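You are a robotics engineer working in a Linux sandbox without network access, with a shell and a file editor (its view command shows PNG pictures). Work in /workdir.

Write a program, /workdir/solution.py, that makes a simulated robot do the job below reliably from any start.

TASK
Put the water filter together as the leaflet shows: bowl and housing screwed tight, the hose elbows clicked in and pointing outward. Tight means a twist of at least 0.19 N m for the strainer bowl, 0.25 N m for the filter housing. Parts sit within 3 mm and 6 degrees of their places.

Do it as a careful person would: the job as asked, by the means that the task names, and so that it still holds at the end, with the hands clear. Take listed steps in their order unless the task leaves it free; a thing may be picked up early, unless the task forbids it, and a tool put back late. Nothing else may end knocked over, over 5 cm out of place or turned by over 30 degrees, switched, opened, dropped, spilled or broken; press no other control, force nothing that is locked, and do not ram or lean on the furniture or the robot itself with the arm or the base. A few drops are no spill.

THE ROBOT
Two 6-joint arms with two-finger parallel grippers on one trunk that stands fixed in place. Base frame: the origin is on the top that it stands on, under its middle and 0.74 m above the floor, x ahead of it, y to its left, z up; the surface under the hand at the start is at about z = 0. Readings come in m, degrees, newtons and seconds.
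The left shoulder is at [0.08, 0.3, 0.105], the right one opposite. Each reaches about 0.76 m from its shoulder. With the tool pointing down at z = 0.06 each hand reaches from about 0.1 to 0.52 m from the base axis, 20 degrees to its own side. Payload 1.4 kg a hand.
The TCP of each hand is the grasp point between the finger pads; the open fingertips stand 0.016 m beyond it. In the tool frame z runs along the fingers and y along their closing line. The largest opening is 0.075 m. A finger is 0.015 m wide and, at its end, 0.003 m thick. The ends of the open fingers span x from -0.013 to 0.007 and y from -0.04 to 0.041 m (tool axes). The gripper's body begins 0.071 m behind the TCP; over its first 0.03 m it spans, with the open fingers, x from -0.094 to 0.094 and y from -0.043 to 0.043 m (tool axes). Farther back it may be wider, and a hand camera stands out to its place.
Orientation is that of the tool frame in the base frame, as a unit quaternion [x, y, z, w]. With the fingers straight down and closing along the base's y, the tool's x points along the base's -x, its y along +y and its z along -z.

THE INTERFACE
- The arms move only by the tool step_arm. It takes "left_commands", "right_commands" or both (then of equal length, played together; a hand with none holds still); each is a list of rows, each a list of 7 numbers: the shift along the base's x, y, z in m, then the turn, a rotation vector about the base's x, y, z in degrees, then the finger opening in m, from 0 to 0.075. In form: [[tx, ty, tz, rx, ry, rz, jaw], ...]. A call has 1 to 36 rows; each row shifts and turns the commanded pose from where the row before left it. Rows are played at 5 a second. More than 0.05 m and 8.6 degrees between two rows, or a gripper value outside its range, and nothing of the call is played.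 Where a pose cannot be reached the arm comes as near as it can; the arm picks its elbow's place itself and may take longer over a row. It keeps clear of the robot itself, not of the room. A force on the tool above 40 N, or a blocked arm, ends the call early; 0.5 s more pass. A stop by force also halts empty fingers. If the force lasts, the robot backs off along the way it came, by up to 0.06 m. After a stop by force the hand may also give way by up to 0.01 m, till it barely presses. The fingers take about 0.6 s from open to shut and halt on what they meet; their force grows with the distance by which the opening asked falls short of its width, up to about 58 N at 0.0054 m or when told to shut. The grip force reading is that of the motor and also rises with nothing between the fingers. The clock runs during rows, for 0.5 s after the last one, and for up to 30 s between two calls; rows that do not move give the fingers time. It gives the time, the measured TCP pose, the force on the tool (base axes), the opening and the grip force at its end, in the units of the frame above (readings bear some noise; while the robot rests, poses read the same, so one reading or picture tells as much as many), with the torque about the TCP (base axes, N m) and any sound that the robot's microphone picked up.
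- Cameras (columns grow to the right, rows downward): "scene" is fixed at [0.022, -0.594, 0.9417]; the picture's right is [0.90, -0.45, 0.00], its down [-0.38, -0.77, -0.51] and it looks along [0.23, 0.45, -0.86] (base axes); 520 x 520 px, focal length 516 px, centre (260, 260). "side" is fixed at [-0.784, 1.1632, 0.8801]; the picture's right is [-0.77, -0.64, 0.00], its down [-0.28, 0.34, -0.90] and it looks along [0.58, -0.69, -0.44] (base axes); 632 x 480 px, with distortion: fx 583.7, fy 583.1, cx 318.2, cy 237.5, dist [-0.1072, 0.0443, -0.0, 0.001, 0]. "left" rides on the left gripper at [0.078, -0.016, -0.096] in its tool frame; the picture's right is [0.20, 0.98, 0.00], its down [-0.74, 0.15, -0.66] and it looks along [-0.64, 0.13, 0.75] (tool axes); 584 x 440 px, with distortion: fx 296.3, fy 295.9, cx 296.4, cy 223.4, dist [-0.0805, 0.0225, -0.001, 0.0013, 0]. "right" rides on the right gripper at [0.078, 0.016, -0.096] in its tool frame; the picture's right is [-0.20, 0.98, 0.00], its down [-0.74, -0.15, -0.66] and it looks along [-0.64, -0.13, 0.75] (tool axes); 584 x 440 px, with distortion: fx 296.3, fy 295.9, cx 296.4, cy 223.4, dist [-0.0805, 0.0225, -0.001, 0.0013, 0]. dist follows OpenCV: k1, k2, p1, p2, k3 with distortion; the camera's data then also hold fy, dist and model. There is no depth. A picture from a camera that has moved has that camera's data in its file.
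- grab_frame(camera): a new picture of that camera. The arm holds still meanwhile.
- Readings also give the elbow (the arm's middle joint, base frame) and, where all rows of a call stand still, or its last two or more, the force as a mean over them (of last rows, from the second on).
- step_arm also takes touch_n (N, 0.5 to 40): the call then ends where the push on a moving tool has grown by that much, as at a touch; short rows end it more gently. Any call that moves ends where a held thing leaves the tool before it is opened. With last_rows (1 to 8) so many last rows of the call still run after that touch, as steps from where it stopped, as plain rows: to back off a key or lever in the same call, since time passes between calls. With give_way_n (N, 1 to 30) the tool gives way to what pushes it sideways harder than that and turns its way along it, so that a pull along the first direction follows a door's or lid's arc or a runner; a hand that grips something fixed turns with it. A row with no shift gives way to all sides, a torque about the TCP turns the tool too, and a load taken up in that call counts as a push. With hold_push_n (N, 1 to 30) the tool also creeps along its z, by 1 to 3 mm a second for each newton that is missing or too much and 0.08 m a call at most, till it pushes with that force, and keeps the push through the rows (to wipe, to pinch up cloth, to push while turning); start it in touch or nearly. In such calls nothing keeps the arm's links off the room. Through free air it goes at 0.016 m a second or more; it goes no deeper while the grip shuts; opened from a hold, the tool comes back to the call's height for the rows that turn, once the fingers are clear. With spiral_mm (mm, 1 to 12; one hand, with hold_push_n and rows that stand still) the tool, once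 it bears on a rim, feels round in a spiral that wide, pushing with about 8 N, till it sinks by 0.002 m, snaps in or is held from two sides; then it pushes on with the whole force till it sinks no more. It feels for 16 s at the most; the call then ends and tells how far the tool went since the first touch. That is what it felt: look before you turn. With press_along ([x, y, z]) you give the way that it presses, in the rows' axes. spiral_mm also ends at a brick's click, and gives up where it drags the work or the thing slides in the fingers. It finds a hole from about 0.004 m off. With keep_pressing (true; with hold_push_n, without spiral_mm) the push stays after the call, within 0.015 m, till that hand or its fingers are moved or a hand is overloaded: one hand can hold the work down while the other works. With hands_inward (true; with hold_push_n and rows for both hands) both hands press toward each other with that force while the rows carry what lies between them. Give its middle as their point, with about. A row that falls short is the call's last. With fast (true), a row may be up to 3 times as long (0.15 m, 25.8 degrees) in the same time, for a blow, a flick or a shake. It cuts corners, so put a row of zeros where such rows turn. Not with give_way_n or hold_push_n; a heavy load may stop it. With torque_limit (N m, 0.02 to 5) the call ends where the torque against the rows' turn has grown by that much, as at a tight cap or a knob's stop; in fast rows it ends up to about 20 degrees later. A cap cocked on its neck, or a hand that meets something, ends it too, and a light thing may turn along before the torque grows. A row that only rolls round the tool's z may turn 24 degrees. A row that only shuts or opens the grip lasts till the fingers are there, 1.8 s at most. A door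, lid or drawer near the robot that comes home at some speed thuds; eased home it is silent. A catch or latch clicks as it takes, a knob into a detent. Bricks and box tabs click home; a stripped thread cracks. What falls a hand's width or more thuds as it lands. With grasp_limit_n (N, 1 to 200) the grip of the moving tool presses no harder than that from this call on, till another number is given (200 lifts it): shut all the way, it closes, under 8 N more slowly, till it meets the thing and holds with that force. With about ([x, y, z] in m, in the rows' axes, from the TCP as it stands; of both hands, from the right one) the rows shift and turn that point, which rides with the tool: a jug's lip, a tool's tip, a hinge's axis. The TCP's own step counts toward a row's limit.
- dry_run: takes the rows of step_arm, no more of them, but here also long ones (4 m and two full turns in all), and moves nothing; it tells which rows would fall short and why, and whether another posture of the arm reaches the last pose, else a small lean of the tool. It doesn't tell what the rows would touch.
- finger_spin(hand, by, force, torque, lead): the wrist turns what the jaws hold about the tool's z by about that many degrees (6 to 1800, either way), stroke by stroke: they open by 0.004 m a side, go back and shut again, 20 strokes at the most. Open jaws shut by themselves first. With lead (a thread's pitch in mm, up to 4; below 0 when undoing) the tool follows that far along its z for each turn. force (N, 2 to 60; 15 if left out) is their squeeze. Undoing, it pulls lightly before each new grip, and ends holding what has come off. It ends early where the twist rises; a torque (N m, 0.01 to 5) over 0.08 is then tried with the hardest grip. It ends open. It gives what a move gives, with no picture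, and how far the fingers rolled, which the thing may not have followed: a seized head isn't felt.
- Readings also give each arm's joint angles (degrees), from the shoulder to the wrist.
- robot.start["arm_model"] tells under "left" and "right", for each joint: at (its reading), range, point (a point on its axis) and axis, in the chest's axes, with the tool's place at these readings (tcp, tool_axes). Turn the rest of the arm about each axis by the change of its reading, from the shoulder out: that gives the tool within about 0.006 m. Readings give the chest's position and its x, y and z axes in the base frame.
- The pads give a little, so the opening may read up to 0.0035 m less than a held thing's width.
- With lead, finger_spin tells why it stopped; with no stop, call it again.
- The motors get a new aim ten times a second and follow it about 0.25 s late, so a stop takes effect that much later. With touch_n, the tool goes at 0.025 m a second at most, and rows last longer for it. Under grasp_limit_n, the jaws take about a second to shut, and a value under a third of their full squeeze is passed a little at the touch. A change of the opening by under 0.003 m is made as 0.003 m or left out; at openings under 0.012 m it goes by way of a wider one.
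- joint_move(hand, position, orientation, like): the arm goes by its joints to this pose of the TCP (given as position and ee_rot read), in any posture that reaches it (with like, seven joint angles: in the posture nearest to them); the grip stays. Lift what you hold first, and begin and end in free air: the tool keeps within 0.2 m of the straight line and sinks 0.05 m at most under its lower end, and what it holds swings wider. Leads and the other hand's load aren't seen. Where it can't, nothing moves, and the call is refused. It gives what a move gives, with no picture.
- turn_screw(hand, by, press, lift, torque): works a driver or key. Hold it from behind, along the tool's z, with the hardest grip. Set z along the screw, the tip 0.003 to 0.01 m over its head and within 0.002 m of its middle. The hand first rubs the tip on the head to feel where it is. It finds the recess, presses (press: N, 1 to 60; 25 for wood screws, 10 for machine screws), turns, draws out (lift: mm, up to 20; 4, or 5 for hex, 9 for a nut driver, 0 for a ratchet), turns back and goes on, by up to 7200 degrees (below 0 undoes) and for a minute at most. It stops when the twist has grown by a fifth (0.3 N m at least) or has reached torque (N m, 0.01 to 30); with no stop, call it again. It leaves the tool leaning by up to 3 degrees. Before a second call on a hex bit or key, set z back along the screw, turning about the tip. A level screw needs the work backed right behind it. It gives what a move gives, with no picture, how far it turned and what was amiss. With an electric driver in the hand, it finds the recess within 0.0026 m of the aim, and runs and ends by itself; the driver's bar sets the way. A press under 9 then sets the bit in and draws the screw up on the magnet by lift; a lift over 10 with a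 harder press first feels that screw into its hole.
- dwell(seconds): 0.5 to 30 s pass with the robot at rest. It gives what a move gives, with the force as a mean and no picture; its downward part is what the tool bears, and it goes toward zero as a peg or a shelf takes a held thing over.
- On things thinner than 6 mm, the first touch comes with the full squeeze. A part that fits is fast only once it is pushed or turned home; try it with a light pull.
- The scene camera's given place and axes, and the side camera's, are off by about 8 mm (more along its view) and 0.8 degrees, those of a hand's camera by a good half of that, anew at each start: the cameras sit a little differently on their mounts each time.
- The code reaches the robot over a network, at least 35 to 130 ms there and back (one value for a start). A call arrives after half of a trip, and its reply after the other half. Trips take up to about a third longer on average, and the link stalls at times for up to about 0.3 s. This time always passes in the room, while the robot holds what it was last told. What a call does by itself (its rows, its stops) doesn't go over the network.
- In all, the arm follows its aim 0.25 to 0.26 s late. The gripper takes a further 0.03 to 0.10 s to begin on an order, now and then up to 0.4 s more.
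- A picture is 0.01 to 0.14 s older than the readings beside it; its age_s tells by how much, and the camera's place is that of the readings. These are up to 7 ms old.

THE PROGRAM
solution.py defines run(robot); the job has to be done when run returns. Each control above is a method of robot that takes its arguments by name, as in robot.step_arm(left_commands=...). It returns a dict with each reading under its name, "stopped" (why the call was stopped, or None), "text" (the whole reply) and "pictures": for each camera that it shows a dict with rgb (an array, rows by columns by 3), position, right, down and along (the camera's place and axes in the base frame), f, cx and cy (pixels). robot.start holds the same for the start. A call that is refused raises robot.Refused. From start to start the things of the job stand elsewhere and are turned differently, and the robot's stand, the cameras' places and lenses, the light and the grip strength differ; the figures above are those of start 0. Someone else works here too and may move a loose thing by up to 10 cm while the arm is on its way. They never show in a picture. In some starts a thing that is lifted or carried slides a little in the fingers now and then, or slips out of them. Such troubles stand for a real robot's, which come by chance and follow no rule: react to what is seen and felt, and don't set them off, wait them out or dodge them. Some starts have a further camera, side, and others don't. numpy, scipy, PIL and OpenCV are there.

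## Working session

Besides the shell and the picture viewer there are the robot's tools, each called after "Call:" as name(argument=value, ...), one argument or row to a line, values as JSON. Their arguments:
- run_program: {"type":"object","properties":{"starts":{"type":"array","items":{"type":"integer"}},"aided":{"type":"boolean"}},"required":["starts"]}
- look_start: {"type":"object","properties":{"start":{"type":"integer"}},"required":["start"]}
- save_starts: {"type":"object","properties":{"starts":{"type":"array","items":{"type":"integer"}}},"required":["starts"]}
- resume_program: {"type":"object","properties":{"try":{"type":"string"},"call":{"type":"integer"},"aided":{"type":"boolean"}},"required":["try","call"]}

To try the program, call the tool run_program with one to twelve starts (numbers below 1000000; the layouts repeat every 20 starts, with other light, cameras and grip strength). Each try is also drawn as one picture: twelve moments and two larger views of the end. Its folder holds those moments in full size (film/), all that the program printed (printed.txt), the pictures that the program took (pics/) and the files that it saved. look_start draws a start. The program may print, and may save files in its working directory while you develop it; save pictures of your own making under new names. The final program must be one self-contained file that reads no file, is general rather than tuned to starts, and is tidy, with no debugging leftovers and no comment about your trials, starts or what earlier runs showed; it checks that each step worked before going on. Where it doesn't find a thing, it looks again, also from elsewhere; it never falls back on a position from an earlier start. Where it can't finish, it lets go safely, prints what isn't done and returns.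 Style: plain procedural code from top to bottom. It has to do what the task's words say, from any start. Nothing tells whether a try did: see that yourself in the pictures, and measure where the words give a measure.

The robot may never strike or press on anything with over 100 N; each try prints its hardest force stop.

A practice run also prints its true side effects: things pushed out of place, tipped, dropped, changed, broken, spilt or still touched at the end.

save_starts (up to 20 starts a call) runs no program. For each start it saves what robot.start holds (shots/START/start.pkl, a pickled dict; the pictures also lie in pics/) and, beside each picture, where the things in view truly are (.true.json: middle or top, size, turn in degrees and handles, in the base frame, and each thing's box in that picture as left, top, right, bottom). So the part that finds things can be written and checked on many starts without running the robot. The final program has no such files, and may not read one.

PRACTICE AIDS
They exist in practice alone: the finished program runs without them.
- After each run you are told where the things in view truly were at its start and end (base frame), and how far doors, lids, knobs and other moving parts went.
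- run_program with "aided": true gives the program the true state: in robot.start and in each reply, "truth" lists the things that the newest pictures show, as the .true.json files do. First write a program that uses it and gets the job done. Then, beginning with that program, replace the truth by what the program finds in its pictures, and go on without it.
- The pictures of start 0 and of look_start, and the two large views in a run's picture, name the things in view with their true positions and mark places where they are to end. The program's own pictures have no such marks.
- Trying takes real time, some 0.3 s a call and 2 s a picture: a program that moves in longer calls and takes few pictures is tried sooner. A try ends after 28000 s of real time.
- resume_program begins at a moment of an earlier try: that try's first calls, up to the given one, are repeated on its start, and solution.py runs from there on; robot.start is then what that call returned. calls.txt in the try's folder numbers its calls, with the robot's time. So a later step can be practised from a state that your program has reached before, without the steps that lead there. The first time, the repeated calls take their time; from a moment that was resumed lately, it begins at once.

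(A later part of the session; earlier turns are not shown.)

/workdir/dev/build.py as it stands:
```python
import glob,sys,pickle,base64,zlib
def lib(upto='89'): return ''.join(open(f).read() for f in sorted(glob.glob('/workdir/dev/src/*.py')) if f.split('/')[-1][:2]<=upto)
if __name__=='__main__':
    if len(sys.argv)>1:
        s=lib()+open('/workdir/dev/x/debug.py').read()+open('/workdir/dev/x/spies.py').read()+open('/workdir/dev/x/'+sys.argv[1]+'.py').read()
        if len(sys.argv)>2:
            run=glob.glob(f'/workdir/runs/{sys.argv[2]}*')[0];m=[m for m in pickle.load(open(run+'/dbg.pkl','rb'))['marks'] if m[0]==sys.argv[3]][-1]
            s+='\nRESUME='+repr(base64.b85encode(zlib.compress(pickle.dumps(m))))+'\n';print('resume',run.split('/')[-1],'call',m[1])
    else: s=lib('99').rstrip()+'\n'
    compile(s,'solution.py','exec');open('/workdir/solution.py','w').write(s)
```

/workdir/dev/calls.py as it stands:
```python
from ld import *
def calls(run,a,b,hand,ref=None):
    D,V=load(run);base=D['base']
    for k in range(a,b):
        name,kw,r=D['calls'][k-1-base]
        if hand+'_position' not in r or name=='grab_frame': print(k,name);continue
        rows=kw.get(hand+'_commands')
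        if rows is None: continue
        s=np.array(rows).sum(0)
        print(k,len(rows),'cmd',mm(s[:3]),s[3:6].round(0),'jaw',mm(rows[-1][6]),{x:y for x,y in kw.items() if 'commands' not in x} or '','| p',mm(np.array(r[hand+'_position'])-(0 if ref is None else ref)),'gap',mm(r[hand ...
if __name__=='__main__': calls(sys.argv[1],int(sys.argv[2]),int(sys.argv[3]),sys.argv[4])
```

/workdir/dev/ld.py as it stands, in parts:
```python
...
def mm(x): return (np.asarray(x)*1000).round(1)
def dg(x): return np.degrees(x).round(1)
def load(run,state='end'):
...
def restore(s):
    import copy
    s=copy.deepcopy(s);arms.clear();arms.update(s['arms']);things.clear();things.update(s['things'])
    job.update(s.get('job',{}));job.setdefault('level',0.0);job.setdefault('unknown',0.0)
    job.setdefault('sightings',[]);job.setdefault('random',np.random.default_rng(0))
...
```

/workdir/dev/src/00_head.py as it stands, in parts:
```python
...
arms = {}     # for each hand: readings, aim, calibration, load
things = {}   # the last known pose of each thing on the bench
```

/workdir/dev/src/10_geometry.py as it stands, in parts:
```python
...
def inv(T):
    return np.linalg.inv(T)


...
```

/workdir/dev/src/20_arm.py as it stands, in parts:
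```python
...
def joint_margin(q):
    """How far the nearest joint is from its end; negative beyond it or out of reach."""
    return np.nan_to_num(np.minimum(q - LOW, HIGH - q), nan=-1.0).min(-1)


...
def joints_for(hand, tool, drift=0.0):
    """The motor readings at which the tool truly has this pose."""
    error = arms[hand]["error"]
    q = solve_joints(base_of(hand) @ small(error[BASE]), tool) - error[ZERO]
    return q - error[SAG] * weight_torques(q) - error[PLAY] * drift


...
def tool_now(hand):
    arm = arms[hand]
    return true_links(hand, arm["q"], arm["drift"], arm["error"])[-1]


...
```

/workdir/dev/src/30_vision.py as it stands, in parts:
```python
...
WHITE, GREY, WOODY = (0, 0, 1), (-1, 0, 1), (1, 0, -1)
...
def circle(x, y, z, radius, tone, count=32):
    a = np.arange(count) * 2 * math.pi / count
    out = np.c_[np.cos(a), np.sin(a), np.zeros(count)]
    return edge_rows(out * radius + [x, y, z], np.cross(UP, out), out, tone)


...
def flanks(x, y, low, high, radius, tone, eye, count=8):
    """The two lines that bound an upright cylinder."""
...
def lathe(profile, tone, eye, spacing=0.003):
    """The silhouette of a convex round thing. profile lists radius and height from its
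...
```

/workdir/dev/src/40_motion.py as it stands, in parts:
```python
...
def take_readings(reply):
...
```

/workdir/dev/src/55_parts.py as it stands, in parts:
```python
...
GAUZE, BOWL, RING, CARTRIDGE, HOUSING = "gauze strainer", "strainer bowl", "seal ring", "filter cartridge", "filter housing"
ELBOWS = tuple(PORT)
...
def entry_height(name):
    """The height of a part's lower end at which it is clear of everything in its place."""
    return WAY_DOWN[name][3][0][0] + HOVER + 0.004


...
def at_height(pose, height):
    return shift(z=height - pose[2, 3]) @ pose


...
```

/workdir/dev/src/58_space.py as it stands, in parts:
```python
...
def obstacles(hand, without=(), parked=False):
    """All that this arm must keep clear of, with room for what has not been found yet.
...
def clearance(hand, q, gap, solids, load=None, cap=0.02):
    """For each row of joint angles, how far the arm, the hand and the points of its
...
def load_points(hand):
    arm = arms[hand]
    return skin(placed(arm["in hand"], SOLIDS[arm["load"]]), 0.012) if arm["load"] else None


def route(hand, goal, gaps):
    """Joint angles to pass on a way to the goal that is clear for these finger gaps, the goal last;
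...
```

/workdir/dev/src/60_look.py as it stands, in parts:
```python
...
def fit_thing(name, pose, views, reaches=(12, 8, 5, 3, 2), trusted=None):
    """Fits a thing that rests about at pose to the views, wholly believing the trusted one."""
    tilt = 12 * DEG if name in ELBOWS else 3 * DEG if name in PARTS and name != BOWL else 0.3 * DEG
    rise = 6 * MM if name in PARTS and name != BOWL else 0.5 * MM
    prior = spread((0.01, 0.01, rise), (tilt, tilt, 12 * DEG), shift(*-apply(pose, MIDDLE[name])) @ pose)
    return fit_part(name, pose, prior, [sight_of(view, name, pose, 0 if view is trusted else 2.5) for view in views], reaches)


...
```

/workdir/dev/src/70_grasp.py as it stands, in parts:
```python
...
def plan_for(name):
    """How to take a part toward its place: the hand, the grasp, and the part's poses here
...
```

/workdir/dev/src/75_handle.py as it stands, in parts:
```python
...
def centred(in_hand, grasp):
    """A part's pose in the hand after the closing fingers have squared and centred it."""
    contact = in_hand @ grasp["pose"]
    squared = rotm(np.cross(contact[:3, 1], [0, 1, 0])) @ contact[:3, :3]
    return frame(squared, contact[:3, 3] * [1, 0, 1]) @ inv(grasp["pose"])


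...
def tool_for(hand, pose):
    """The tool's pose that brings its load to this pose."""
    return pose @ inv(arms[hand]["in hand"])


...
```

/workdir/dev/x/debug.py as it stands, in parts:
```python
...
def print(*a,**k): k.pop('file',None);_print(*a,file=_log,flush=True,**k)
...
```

```bash
cd /workdir/dev && python3 calls.py 047_start43 700 716 left | cut -c1-170; python3 calls.py 047_start43 783 788 left | cut -c1-170; cat > t68.py <<'E'
from ld import *
D,V=load('047_start58');ks=[61,62,63,64,67,68,69,70,71,72]
restore(V[73]['state']);P=things[BOWL]
import ld
T=(-1,0,0.5);T2=(-0.8,-0.2,0.3)
opts={'now':lambda eye:lathe([(0.021, 0.0007), (0.021, 0.0573)], GREY, eye),
'T21':lambda eye:lathe([(0.021, 0.0007), (0.021, 0.0573)], T, eye),
'T22':lambda eye:lathe([(0.022, 0.0007), (0.022, 0.0573)], T, eye),
'U21':lambda eye:lathe([(0.021, 0.0007), (0.021, 0.0573)], T2, eye),
'T24':lambda eye:lathe([(0.024, 0), (0.024, 0.0535), (0.0205, 0.0575)], T, eye),
'U24':lambda eye:lathe([(0.024, 0), (0.024, 0.0535), (0.0205, 0.0575)], T2, eye),
'W24':lambda eye:lathe([(0.024, 0), (0.024, 0.0535), (0.0205, 0.0575)], WHITE, eye),
'upper':lambda eye:lathe([(-0.0205, 0.025), (0.0205, 0.0573)], GREY, eye),
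'disc':lambda eye:np.vstack([circle(0,0,0.055,0.0205,GREY,48),flanks(0,0,0.015,0.052,0.02,GREY,eye,10)]),
'discT':lambda eye:np.vstack([circle(0,0,0.055,0.0205,GREY,48),flanks(0,0,0.005,0.052,0.0195,T,eye,12)]),
'disconly':lambda eye:circle(0,0,0.055,0.0205,GREY,64),
}
for n,o in opts.items():
    ld.outline_of=lambda name,pose:o
    r=[fit_thing(BOWL,P,[V[a],V[b]]) for a,b in zip(ks[::2],ks[1::2])]
    print(n,[round(x[0],2) for x in r],[round(fit_thing(BOWL,P,[V[k]],trusted=V[k])[0],2) for k in (59,60,73)],mm(np.mean([x[1][:2,3] for x in r],0)),mm(np.std([x[1][:2,3] for x in r],0)))
E
python3 t68.py; cat > t69.py <<'E'
from ld import *
D,V=load('047_start43');restore(V[117]['state']);name=ELBOWS[1];p=plan_for(name);hand=p['hand']
take_readings(D['calls'][785][2]);a=arms[hand];a.update(load=name,grasp=p['grasp']);a['in hand']=centred(inv(tool_now(hand))@things[name],p['grasp'])
take_readings(D['calls'][786][2]);a['aim']=a['q'];goal=joints_for(hand,tool_for(hand,at_height(p['there'],entry_height(name))))
print(dg(a['q']),dg(goal),dg(joint_margin(goal)),dg(arms['right']['q']),mm(clearance(hand,np.array([a['q'],goal]),a['gap'],obstacles(hand),load_points(hand))))
import time
for i in range(6): t=time.time();r=route(hand,goal,[a['gap']]);print(r and len(r),round(time.time()-t,1))
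E
python3 t69.py
```

```text
700 8 cmd [ -0.2   0.5 -44. ] [ 0. -0.  0.] jaw 64.0 {'touch_n': 10} | p [342.2 323.9  73.9] gap 63.6 g 0.1 F [-0.09, 0.21, 0.51] T [-0.01, -0.01, 0.01]  
701 2 cmd [-1.9 -0.6 -2.3] [-0.  0. -0.] jaw 64.0  | p [340.5 323.3  71.1] gap 63.6 g 0.0 F [-0.3, 0.5, -0.6] T [0.03, 0.05, 0.04]  
702 4 cmd [0. 0. 0.] [0. 0. 0.] jaw 0.0 {'grasp_limit_n': 50} | p [340.8 323.3  70.3] gap 47.2 g 44.1 F [0.48, 0.22, 0.27] T [0.02, 0.02, 0.02]  
703 3 cmd [0. 0. 0.] [0. 0. 0.] jaw 0.0  | p [340.8 323.3  70.3] gap 47.2 g 44.2 F [0.37, 0.14, 0.6] T [-0.01, 0.02, -0.02]  
704 23 cmd [12.4 13.7 -4. ] [   6.   -4. -116.] jaw 0.0  | p [352.2 337.2  66.3] gap 47.2 g 44.1 F [0.24, 0.03, -0.11] T [0.0, 0.0, 0.02]  
705 2 cmd [-0.3 -0.5  0.3] [-0.  0. -0.] jaw 0.0  | p [352.2 337.4  66.2] gap 47.2 g 43.7 F [-0.5, -0.2, -1.0] T [-0.03, 0.0, 0.0]  
706 2 cmd [-0.3 -0.5  0.4] [ 0. -0. -0.] jaw 0.0  | p [352.3 337.3  65.9] gap 47.2 g 43.9 F [0.5, -0.2, -0.3] T [0.02, -0.03, 0.03]  
707 2 cmd [-0.4 -0.6  0.5] [-0.  0.  0.] jaw 0.0  | p [352.3 336.8  65.9] gap 47.2 g 44.0 F [0.7, 0.1, -0.4] T [-0.01, 0.03, 0.0]  
708 2 cmd [-0.4 -0.1  0.5] [-0.  0.  0.] jaw 0.0  | p [351.9 336.4  66.2] gap 47.2 g 44.0 F [1.2, 0.7, -0.1] T [0.01, 0.0, 0.0]  
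709 8 cmd [ -1.5   2.6 -12.9] [ 1.  1. -0.] jaw 0.0  | p [352.3 338.3  63.8] gap 47.2 g 43.7 F [1.16, -0.13, 6.24] T [-0.09, 0.0, -0.02]  
710 7 cmd [-1.6  1.9 -9.6] [ 1.  1. -0.] jaw 0.0  | p [352.2 337.7  63. ] gap 47.2 g 44.2 F [-0.07, -0.08, 10.65] T [-0.19, -0.03, 0.01]  
711 7 cmd [-1.9  1.8 -9.5] [ 1.  1. -0.] jaw 0.0  | p [352.1 338.3  62.3] gap 47.2 g 44.2 F [0.57, -0.5, 16.42] T [-0.24, 0.03, 0.0]  
712 7 cmd [-2.2  1.8 -9.4] [ 1.  1. -0.] jaw 0.0  | p [352.1 338.9  60.1] gap 47.2 g 43.8 F [1.61, 0.36, 21.51] T [-0.5, 0.08, 0.07] snap 
713 9 cmd [ 7.2 -8.  41.5] [-2. -4.  0.] jaw 0.0  | p [351.8 337.1  63.6] gap 47.2 g 44.6 F [0.3, -0.09, -3.24] T [0.31, 0.04, -0.25]  
714 4 cmd [0. 0. 0.] [0. 0. 0.] jaw 46.8  | p [351.8 337.5  63.6] gap 47.0 g 56.5 F [-0.24, -0.04, -2.99] T [0.07, -0.01, -0.07]  
715 4 cmd [0. 0. 0.] [0. 0. 0.] jaw 49.9  | p [351.3 336.9  64.1] gap 50.0 g 0.0 F [-0.53, -0.07, -0.65] T [0.02, -0.02, -0.05]  
783 3 cmd [0. 0. 0.] [0. 0. 0.] jaw 0.0  | p [137.9 486.8  18.2] gap 47.6 g 22.3 F [-0.26, -0.07, 0.84] T [-0.02, 0.01, -0.02]  
784 7 cmd [ 1.  -0.3 39.8] [-0. -0. -0.] jaw 0.0  | p [139.6 486.9  52.5] gap 47.2 g 20.7 F [-0.36, 0.03, -1.08] T [-0.01, 0.0, 0.01]  
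785 36 cmd [  76.2 -317.3   55.9] [  54.   -6. -163.] jaw 0.0  | p [215.5 169.7 110.9] gap 47.2 g 21.4 F [-0.5, 1.1, -0.4] T [-0.02, -0.02, 0.0]  
786 10 cmd [-63.6  62.7 -72.4] [ 25.  16. -26.] jaw 0.0  | p [151.9 231.5  37.4] gap 47.2 g 21.6 F [-0.18, 0.23, 0.05] T [-0.03, 0.02, 0.05]  
787 2 cmd [0.8 0.3 1.2] [ 0. -0. -0.] jaw 0.0  | p [153.2 231.7  37.6] gap 47.2 g 21.5 F [0.2, 0.4, 0.5] T [-0.02, 0.0, 0.0]  
now [0.58, 0.62, 0.61, 0.54, 0.65] [0.97, 0.76, 0.54] [251.5 255.3] [1.1 0.7]
T21 [0.64, 0.66, 0.64, 0.68, 0.59] [1.0, 0.8, 0.68] [250.7 253.7] [1.9 2. ]
T22 [0.66, 0.6, 0.63, 0.64, 0.56] [0.96, 0.73, 0.62] [250.  251.9] [1.6 1.8]
U21 [0.59, 0.7, 0.72, 0.76, 0.69] [0.26, 0.7, 0.68] [249.8 257. ] [2.3 3. ]
T24 [0.56, 0.61, 0.61, 0.62, 0.57] [0.73, 0.48, 0.65] [251.6 251.3] [2.  2.1]
U24 [0.66, 0.68, 0.69, 0.77, 0.66] [0.74, 0.48, 0.63] [252.1 254.7] [1.8 1.5]
W24 [0.67, 0.86, 0.8, 0.8, 0.81] [0.36, 0.63, 0.79] [250.1 254.1] [1.9 1.5]
upper [0.7, 0.75, 0.72, 0.6, 0.71] [0.92, 0.63, 0.56] [251.4 258.6] [0.9 2.6]
disc [0.71, 0.73, 0.76, 0.67, 0.74] [0.94, 0.79, 0.87] [249.5 254.6] [0.9 0.5]
discT [0.83, 0.87, 0.77, 0.71, 0.89] [0.86, 0.81, 0.72] [250.1 254.2] [1.  0.7]
disconly [0.91, 0.92, 0.95, 0.88, 0.88] [0.94, 0.69, 1.0] [249.4 255. ] [1.  0.3]
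[-61.1   3.4  44.  -20.9  11.  -22.9] [ -73.2  125.5    2.2 -305.6   60.4   63.7] -127.6 [-29.4 -20.2  12.8  -8.5  -0.1  -0.2] [   5.9 -253.8]
None 5.9
None 6.6
None 4.0
None 5.4
None 6.1
None 5.3
```

```bash
cd /workdir/dev; wc -l src/*; cat src/58_space.py src/60_look.py
```

```text
    18 src/00_head.py
    83 src/10_geometry.py
    74 src/15_solids.py
   103 src/20_arm.py
   250 src/30_vision.py
    93 src/35_hand.py
   131 src/40_motion.py
   120 src/50_head.py
   164 src/55_parts.py
   127 src/58_space.py
   266 src/60_look.py
   102 src/65_survey.py
   196 src/70_grasp.py
   321 src/75_handle.py
   231 src/80_screw.py
    70 src/85_steps.py
    26 src/90_run.py
  2375 total
# ---------------------------------------------------------------- moving without bumping

ROOM_TO_SPARE = 0.015
TRAVEL_HEIGHT = 0.09
PARKED = np.radians([30, -20, 12, -8, 0, 0])
JOINT_REACH = np.array([0.35, 0.35, 0.3, 0.22, 0.16, 0.11])


def solids_of(without=()):
    """The solids of all known things, held ones too."""
    for hand, arm in arms.items():
        if arm["load"]:
            things[arm["load"]] = load_now(hand)
    return [solid for name, pose in things.items() if name not in without for solid in placed(pose, SOLIDS[name])]


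def obstacles(hand, without=(), parked=False):
    """All that this arm must keep clear of, with room for what has not been found yet.
    With parked, the other arm is taken to be out of the way."""
    solids = [box((-0.5, -1.5, -0.5), (1.5, 1.5, job["level"] - 0.005))] + fixed_solids() + solids_of((*without, arms[hand]["load"]))
    solids += placed(base_of(OTHER[hand]), [tube(0.08, 0, 0.4)]) if parked else arm_solids(OTHER[hand])
    if LEAFLET not in things:
        solids += placed(shift(0.43) @ turned(Z, -90 * DEG) @ FACE, [box((-0.45, 0, -0.1), (0.45, 0.4, 0.3))])
    if job["unknown"]:
        solids.append(box((0.1, -0.7, 0), (0.8, 0.7, job["unknown"])))
    return solids


def clearance(hand, q, gap, solids, load=None, cap=0.02):
    """For each row of joint angles, how far the arm, the hand and the points of its
    load stay from the solids and from the upper arm."""
    frames = true_links(hand, q, 0.0, arms[hand]["error"])
    tool = frames[-1]
    tips = FINGER_POINTS[:, 2] > -0.01
    groups = [(tool, finger_points(side, gap)[part], pad) for side in (-1, 1) for part, pad in ((tips, -0.004), (~tips, 0.0))]
    groups += [(tool, GRIPPER_POINTS, 0.003), (tool, skin(camera_solids(hand), 0.015), 0.006), (frames[4], LIMB_POINTS[4], 0.005)]
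    groups += [] if load is None else [(tool, load, 0.0)]
    own = [nearness(inv(frames[1]) @ poses, points, LIMBS[1], cap + pad) - pad for poses, points, pad in groups]
    groups += [(frames[k], LIMB_POINTS[k], 0.008) for k in (2, 3)] + [(frames[1], UPPER_ARM_POINTS, 0.008)]
    return np.min(own + [nearness(poses, points, solids, cap + pad) - pad for poses, points, pad in groups], 0)


def load_points(hand):
    arm = arms[hand]
    return skin(placed(arm["in hand"], SOLIDS[arm["load"]]), 0.012) if arm["load"] else None


def route(hand, goal, gaps):
    """Joint angles to pass on a way to the goal that is clear for these finger gaps, the goal last;
    None if there is none. Away from its ends the way keeps its distance and stays above the loose parts."""
    arm, random = arms[hand], job["random"]
    solids, load = obstacles(hand), load_points(hand)
    hanging = np.vstack([hand_corners(hand, max(gaps))] + ([] if load is None else [load]))
    wanted, growth, slack = np.array([(TRAVEL_HEIGHT, 0.35, 0.006)] + [(ROOM_TO_SPARE, 0.1, 0.001)] * len(gaps)).T

    def room(q):
        heights = apply(tool_at(hand, q), hanging)[..., 2].min(1)
        return np.transpose([heights] + [clearance(hand, q, gap, solids, load) for gap in gaps])

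    ends = np.array([arm["aim"], goal])
    at_ends = room(ends)

    def clear(q):
        away = norm((q[:, None] - ends) * JOINT_REACH)[..., None]
        return np.all(room(q) > np.minimum((at_ends + np.maximum(away - 0.01, 0) * growth).min(1), wanted) - slack, 1)

    def leg_is_clear(a, b):
        return clear(np.linspace(a, b, int(norm((b - a) * JOINT_REACH) / 0.008) + 3)).all()

    if leg_is_clear(*ends):
        return [goal]
    for count in (60, 200):
        tools = tool_at(hand, ends)
        raised = joints_for(hand, np.array([shift(*(UP * up - back * T[:3, 2])) @ T for T in tools
                                            for up in (0, 0.03, 0.06, 0.1) for back in (0, 0.03, 0.06) if up + back]))
        mixed = ends[0] + (ends[1] - ends[0]) * np.clip(random.uniform(-0.3, 1.3, (count, 1)), 0, 1)
        mixed[:, 1:] += (PARKED[1:] - mixed[:, 1:]) * random.uniform(0, 1, (count, 1)) * (random.random((count, 5)) < 0.8)
        nodes = np.vstack([raised, np.clip(mixed + random.normal(0, count / 1200, (count, 6)), LOW + 0.06, HIGH - 0.06)])
        nodes = nodes[joint_margin(nodes) > 2 * DEG]
        nodes = np.vstack([ends, nodes[clear(nodes)]])
        cost = norm((nodes[:, None] - nodes) * JOINT_REACH) + 0.04
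        cost[0, 1] = cost[1, 0] = np.inf
        checked = set()
        for _ in range(2 * count):
            before = dijkstra(cost, indices=0, return_predecessors=True)[1]
            if before[1] < 0:
                break
            way = [1]
            while way[0] != 0:
                way.insert(0, before[way[0]])
            for a, b in zip(way, way[1:]):
                if (a, b) not in checked and not leg_is_clear(nodes[a], nodes[b]):
                    cost[a, b] = cost[b, a] = np.inf
                    break
                checked.add((a, b))
            else:
                return list(nodes[way[1:]])
    return None


def go(hand, goal, jaw=None):
    """Takes the arm to these joint angles by a clear way; the jaws take their new opening
    where there is most room. Tells whether it got there."""
    arm = arms[hand]
    gaps = [arm["gap"]] + [jaw] * (jaw is not None and abs(jaw - arm["gap"]) > 0.002)
    stops = route(hand, goal, gaps) if joint_margin(goal) > 0 else None
    if stops is None:
        return False
    path = [arm["aim"]] + [q for a, b in zip([arm["aim"]] + stops, stops) for q in joint_line(hand, a, b)]
    if len(gaps) > 1:
        room = np.min([clearance(hand, np.array(path), gap, obstacles(hand)) for gap in np.linspace(*gaps, 4)], 0)
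        k = room.argmax()
        if k and play(hand, path[1:k + 1])["cut"]:
            return False
        set_jaw(hand, jaw, grasp_limit_n=30)
        path = path[k:]
    cut = play(hand, path, rest=3)["cut"]
    mend_aim(hand)
    return not cut


def park(hand):
    s = SIDE[hand]
    goal = PARKED * [s, 1, 1, 1, s, s]
    return abs(arms[hand]["aim"] - goal).max() < 2 * DEG or go(hand, goal)


# ---------------------------------------------------------------- choosing where to look from

CELLS = np.array([[x, y, 0.02] for x in np.arange(-0.03, 0.64, 0.03) for y in np.arange(-0.675, 0.68, 0.03)])
IN_FRONT = (CELLS[:, 0] > 0.08) & (abs(CELLS[:, 1]) < 0.56)


def in_sight(view, cameras, points, reach):
    """Which points fall in the free field of a camera at each of these poses."""
    local = apply(inv(cameras), points)
    return (local[..., 2] > 0.06) & (norm(local) < reach) & ~lookup(view["mask"], pixels(view, local), True)


def screens_in(view, without=()):
    """The solids that may hide something in a view."""
    return solids_of(without) + view["robot"]


def view_options(hand, points, weights, aims, distances, slopes, bonus, without):
    """Clear places for this hand's camera, as (merit, hand, joint angles). It is better to keep the
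    fingers above the loose parts, which may have been moved."""
    arm, random, count = arms[hand], job["random"], 4000
    slope, around = np.radians(random.uniform(*slopes, count)), random.uniform(-math.pi, math.pi, count)
    way = np.c_[np.cos(slope) * np.cos(around), np.cos(slope) * np.sin(around), -np.sin(slope)]
    ray = np.c_[random.uniform(-0.45, 0.45, count), random.uniform(-0.5, -0.2, count), np.ones(count)]
    distance = random.uniform(*distances, count)
    cameras = (frame(axes(way, UP), aims[random.integers(len(aims), size=count)] - way * distance[:, None])
               @ turned(Z, random.uniform(-math.pi, math.pi, count)) @ inv(frame(axes(ray, (1, 0, 0)))))
    q = joints_for(hand, cameras @ inv(mount_of(hand)))
    keep = np.flatnonzero(joint_margin(q) > 3 * DEG)[:700]
    solids = obstacles(hand)
    keep = keep[clearance(hand, q[keep], 0.0, solids) > ROOM_TO_SPARE]
    q, cameras, eyes = q[keep], cameras[keep], cameras[keep, :3, 3]
    view = dict(arm["lens"], hand=hand, gap=0.0)
    view["mask"] = hand_mask(view, 14)
    seen = in_sight(view, cameras, points, distances[1] + 0.1)
    merit = bonus(hand, q, eyes) - 0.5 * (distance[keep] - distances[0]) - 0.1 * norm((q - arm["aim"]) * JOINT_REACH)
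    merit += 3 * np.minimum(apply(tool_at(hand, q), hand_corners(hand, 0.0))[..., 2].min(1), 0.07)
    best = np.argsort(-(seen @ weights + merit))[:60]
    shares = (seen[best] & ~hidden(points, eyes[best, None], solids_of(without) + fixed_solids() + arm_solids(OTHER[hand]), 2 * MM)) @ weights
    return [(share + merit[k], hand, q[k]) for share, k in zip(shares, best) if share > 0]


def look_at(hands, points, distances, slopes=(35, 80), weights=None, aims=None, bonus=None, without=()):
    """Takes one of the cameras to where it sees most of the points, with distances and slopes
    of its line of sight in these ranges. Returns the view, or None."""
    weights = np.full(len(points), 1 / len(points)) if weights is None else weights
    aims = points.mean(0)[None] if aims is None else aims
    options = [option for hand in hands for option in
               view_options(hand, points, weights, aims, distances, slopes, bonus or (lambda *_: 0.0), without)]
    for _, hand, q in sorted(options, key=lambda option: -option[0])[:4]:
        if go(hand, q, 0.0):
            return snap(hand)
    return None


def from_another_side(target, views, worth=0.6):
    """A bonus for eyes that look at the target across the lines of sight of these views."""
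    def bonus(hand, q, eyes):
        sines = [norm(np.cross(unit(eyes - target), unit(camera_of(view)[:3, 3] - target))) for view in views]
        return worth * np.min(sines, 0) if views else 0.0
    return bonus


def free_hands():
    return [hand for hand, arm in arms.items() if not arm["load"]]


def look_further(unseen):
    """A view of as much as may be of the bench's cells that still have weight; these then lose it."""
    if unseen.sum() < 1e-6:
        return None
    aims = CELLS[job["random"].choice(len(CELLS), 200, p=unseen / unseen.sum())]
    view = look_at(free_hands(), CELLS, (0.22, 0.32), (40, 85), unseen / min(unseen.sum(), 150 * unseen.max()), aims)
    if view is not None:
        seen = in_sight(dict(view, mask=hand_mask(view, 20)), camera_of(view), CELLS, 0.42)
        seen &= ~hidden(CELLS, camera_of(view)[:3, 3], screens_in(view))
        view["gain"] = np.count_nonzero(unseen[seen])
        unseen[seen] = 0
    return view


# ---------------------------------------------------------------- finding things

EDGE_TOLERANCE = {BOWL: 1.3, LEAFLET: 2.0, HOUSING: 1.4}


def extent_of(name):
    return 0.45 if name == LEAFLET else 2 * max(max(half) for _, _, half in SOLIDS[name]) + 0.01 * (name in ELBOWS)


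def sight_of(view, name, pose, slack):
    """A view with what fit_pose needs to look for a thing at this pose. The clear bowl's
    tint fades toward its outline, and makes an edge only in a small picture."""
    camera, screens = camera_of(view), screens_in(view, (RING, REST) if name in (RING, REST) else (name,))
    factor = min(norm((camera - pose)[:3, 3]) / 0.45, 1) if name == BOWL and not is_over_seat(name, pose) else 1
    return reduced(view, factor), camera, screens, slack


def seeds_of(name, view):
    """The patches of the thing's colour that no known thing explains: for each, how well its
    size suits the thing, and its place if it is on the bench or at two greater heights."""
    uv = np.argwhere((colour_mask(name, view) & ~view["mask"])[::3, ::3])[:, ::-1] * 3
    if len(uv) < 4:
        return []
    eye, height = camera_of(view)[:3, 3], 0.0 if name == LEAFLET else min(extent_of(name) / 3, 0.025)
    places = on_level(view, uv, height)
    keep = (abs(places[:, :2] - [0.34, 0]) < [0.39, 0.72]).all(1) & (norm(places - eye) < 0.5)
    unlike = ("head", BLOCK, REST) if name in ELBOWS + (RING, HOUSING) else (RING,) if name == REST else ()
    screens = screens_in(view, (name, *unlike))
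    keep[keep] = ~hidden(places[keep], eye, screens, 3 * MM)
    mask = np.zeros(view["mask"][::3, ::3].shape, bool)
    mask[uv[keep, 1] // 3, uv[keep, 0] // 3] = True
    seeds = []
    for patch in blobs(mask, 4)[:12]:
        places = on_level(view, 3 * patch, height)
        seed = places[np.argmin(norm(places - eye))] if name == LEAFLET else np.median(places, 0)
        area = len(patch) * (3 * norm(seed - eye) / view["f"] / extent_of(name)) ** 2
        length = np.ptp(places, axis=0).max() / extent_of(name)
        if area > (0.015 if name == LEAFLET else 0.05):
            seeds.append((math.exp(-math.log(area / 0.4) ** 2 / 2 - max(length - 1.2, 0) ** 2),
                          [seed + (eye - seed) * up / (eye[2] - height) for up in (0, 0.025, 0.05)]))
    return seeds


def likely_places(name, views):
    """The places where the views agree best that the thing may be."""
    seeds = [seed for view in views for seed in seeds_of(name, view)]
    worth, places = np.array([seed[0] for seed in seeds]), np.array([seed[1] for seed in seeds]).reshape(-1, 3, 3)
    near = np.exp(-(norm(places[:, None] - places) / extent_of(name) / 0.3) ** 2)
    chosen = []
    while worth.any() and len(chosen) < 16:
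        votes = np.einsum("i,ijh,j->ih", worth, near, worth) * ([1, 0.8, 0.7] if name in PARTS else [1, 0, 0])
        k, level = np.unravel_index(votes.argmax(), votes.shape)
        chosen.append(places[k, level])
        worth[near[k, :, level] > 0.06] = 0
    return chosen


def levels_at(name, place):
    """The heights on which a thing seen at this place may rest."""
    below = place * [1, 1, 0] + 0.005 * UP
    return [0.0] + [top for under, top in (("head", HEAD_TOP), (BLOCK, 0.026)) if name in PARTS and under in things and place[2] > top
                    and nearness(inv(things[under])[None], below[None], [HEAD_BODY] if under == "head" else SOLIDS[BLOCK])[0] < 0.01]


def spot(name, view, seed, count=3):
    """The resting poses about the seed whose outlines match the picture best, with their scores."""
    camera, extent = camera_of(view), extent_of(name)
    back, step = inv(camera), min(extent / 14, 0.012)
    grid = np.arange(-0.6 * extent, 0.601 * extent, step)
    shifts = np.array([[x, y, 0] for x in grid for y in grid])
    coarse = step * view["f"] / norm(seed - camera[:3, 3])
    logs = cv2.GaussianBlur(np.log(view["rgb"].astype(np.float32) + 12), (0, 0), 0.3 * coarse + 0.3)
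    logs[view["mask"]] = np.nan
    found = []
    for level, (rest, turns) in product(levels_at(name, seed), ways_to_rest(name)):
        for turn in np.radians(np.arange(0, turns, 4 if name == LEAFLET else 10)):
            pose = shift(seed[0], seed[1], level) @ turned(Z, turn) @ rest
            rows = outline_of(name, pose)(apply(inv(pose), camera[:3, 3]))
            rows = rows[::len(rows) // 70 + 1]
            across = project_edges(view, back @ pose, rows)[1] * (0.45 * coarse + 0.5)
            uv = pixels(view, apply(back @ pose, rows[:, :3]) + (shifts @ back[:3, :3].T)[:, None])
            contrast = np.nan_to_num(((lookup(logs, uv - across, np.nan) - lookup(logs, uv + across, np.nan)) * rows[:, 9:]).sum(-1))
            scores = (contrast / (abs(contrast) + 0.15)).mean(1)
            found.append((scores.max(), shift(*shifts[scores.argmax()]) @ pose))
    best = []
    for score, pose in sorted(found, key=lambda x: -x[0]):
        if all(norm(difference(pose, other)[3:]) > 35 * DEG or abs(pose - other)[2, 3] > 0.015 for _, other in best):
            best.append((score, pose))
    return best[:count]


def best_views(name, place, views, count=3):
    """The views that show this place best, from different sides."""
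    radius = 0.1 if name == LEAFLET else extent_of(name) / 2
    points = place + radius * np.array([[0, 0, 0], [1, 0, 0], [-1, 0, 0], [0, 1, 0], [0, -1, 0], [0, 0, 0.5]])
    merits, ways, chosen = np.full(len(views), -np.inf), np.zeros((len(views), 3)), []
    for k, view in enumerate(views):
        camera = camera_of(view)
        seen, ways[k] = in_sight(view, camera, points, 0.5), place - camera[:3, 3]
        if seen.sum() > 2:
            seen &= ~hidden(points + 0.01 * UP, camera[:3, 3], screens_in(view, (name, RING, REST)))
        if seen.sum() > 2:
            merits[k] = seen.mean() - 1.5 * norm(ways[k])
    while len(chosen) < count and np.isfinite(merits).any():
        k = merits.argmax()
        chosen.append(views[k])
        merits -= 0.12 * np.exp(-(norm(unit(ways) - unit(ways[k])) / 0.35) ** 2)
        merits[k] = -np.inf
    return chosen


def fit_part(name, pose, prior, sights, reaches):
    """The share of a thing's edges that fit the sights, and its pose."""
    if not sights:
        return 0.0, pose
    prior = prior + np.diag([0, 0, 0, 0, 0, 1e6 * (name in SIZE)])
    pose, _, share, count = fit_pose(pose, prior, outline_of(name, pose), sights, reaches, EDGE_TOLERANCE.get(name, 1.1))
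    return share * min(count / 50, 1), pose


def fit_thing(name, pose, views, reaches=(12, 8, 5, 3, 2), trusted=None):
    """Fits a thing that rests about at pose to the views, wholly believing the trusted one."""
    tilt = 12 * DEG if name in ELBOWS else 3 * DEG if name in PARTS and name != BOWL else 0.3 * DEG
    rise = 6 * MM if name in PARTS and name != BOWL else 0.5 * MM
    prior = spread((0.01, 0.01, rise), (tilt, tilt, 12 * DEG), shift(*-apply(pose, MIDDLE[name])) @ pose)
    return fit_part(name, pose, prior, [sight_of(view, name, pose, 0 if view is trusted else 2.5) for view in views], reaches)


def reversed_pose(name, pose):
    return pose @ shift(z=SIZE[name][1]) @ turned(Y, math.pi)


def fit_either_way(name, pose, views):
    """Like fit_thing; a bowl that stands is tried with either end up."""
    poses = [pose, reversed_pose(name, pose)] if name == BOWL and abs(pose[2, 2]) > 0.8 and not is_over_seat(name, pose) else [pose]
    return max((fit_thing(name, pose, views) for pose in poses), key=lambda fit: fit[0])


def coloured_share(name, pose, views):
    """How much of what the thing would cover in the views has its colour."""
    points = circle(0, 0, 0.004, 0.026, RED)[:, :3] if name == RING else skin(SOLIDS[name][:1], extent_of(name) / 10)
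    shares = [lookup(colour_mask(name, view), uv[~lookup(view["mask"], uv, True)], False)
              for view in views for uv in [pixels(view, apply(inv(camera_of(view)) @ pose, points))]]
    return np.concatenate(shares + [[0]]).mean()


def centred_on_paper(pose, views):
    """The leaflet's pose, slid along its lower edge to where the views show its paper."""
    along = np.arange(-0.5, 0.501, 0.005)
    points = apply(pose @ FACE, along[:, None] * [1, 0, 0] + [0, 0, 0.012])
    votes = np.zeros(len(along))
    for view in views:
        camera = camera_of(view)
        seen = in_sight(view, camera, points, 0.55) & ~hidden(points, camera[:3, 3], screens_in(view, (LEAFLET,)), 5 * MM)
        uv = pixels(view, apply(inv(camera), points))
        votes += seen * (1.0 * lookup(colour_mask(LEAFLET, view), uv, False) - (lookup(colours(view)[2], uv, 1) < 0.15))
    width = 2 * SOLIDS[LEAFLET][0][2][0]
    return pose @ shift(along[np.argmax(np.convolve(np.sign(votes), np.ones(round(width / 0.005)), "same"))])


def is_plausible(name, pose, views):
    """Whether a fitted thing rests on something, is free of the others and has its colour."""
    points = apply(pose, skin(SOLIDS[name], extent_of(name) / 6))
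    lowest, apart = points[:, 2].min(), nearness(shift()[None], points, solids_of((name, RING, REST)) + fixed_solids())[0]
    rests = lowest > -0.008 and apart > -0.007 and (lowest < (0.03 if name == RING else 0.012) or apart < 0.007)
    return coloured_share(name, pose, views) > 0.15 and (name == LEAFLET or is_over_seat(name, pose) or rests)


def find_in(name, fresh, views):
    """The best match for a thing that shows in the fresh views, checked in all views:
    the share of edges that fit, the pose, and how many views see it."""
    places = [middle_of(RING)] if name == REST and RING in things else likely_places(name, fresh)
    guesses = [guess for place in places for view in best_views(name, place, views, 2) for guess in spot(name, view, place)]
    best = (0.0, None, 0)
    for score, pose in sorted(guesses, key=lambda guess: -guess[0])[:20]:
        checks = best_views(name, apply(pose, MIDDLE[name]), views) if score > 0.12 and best[0] < 0.93 else []
        if checks:
            share, pose = fit_either_way(name, pose, checks)
            if name == LEAFLET:
                share, pose = fit_thing(name, centred_on_paper(pose, views), best_views(name, pose[:3, 3], views, 5))
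            if share > best[0] and is_plausible(name, pose, checks):
                best = (share, pose, len(checks))
    return best
```

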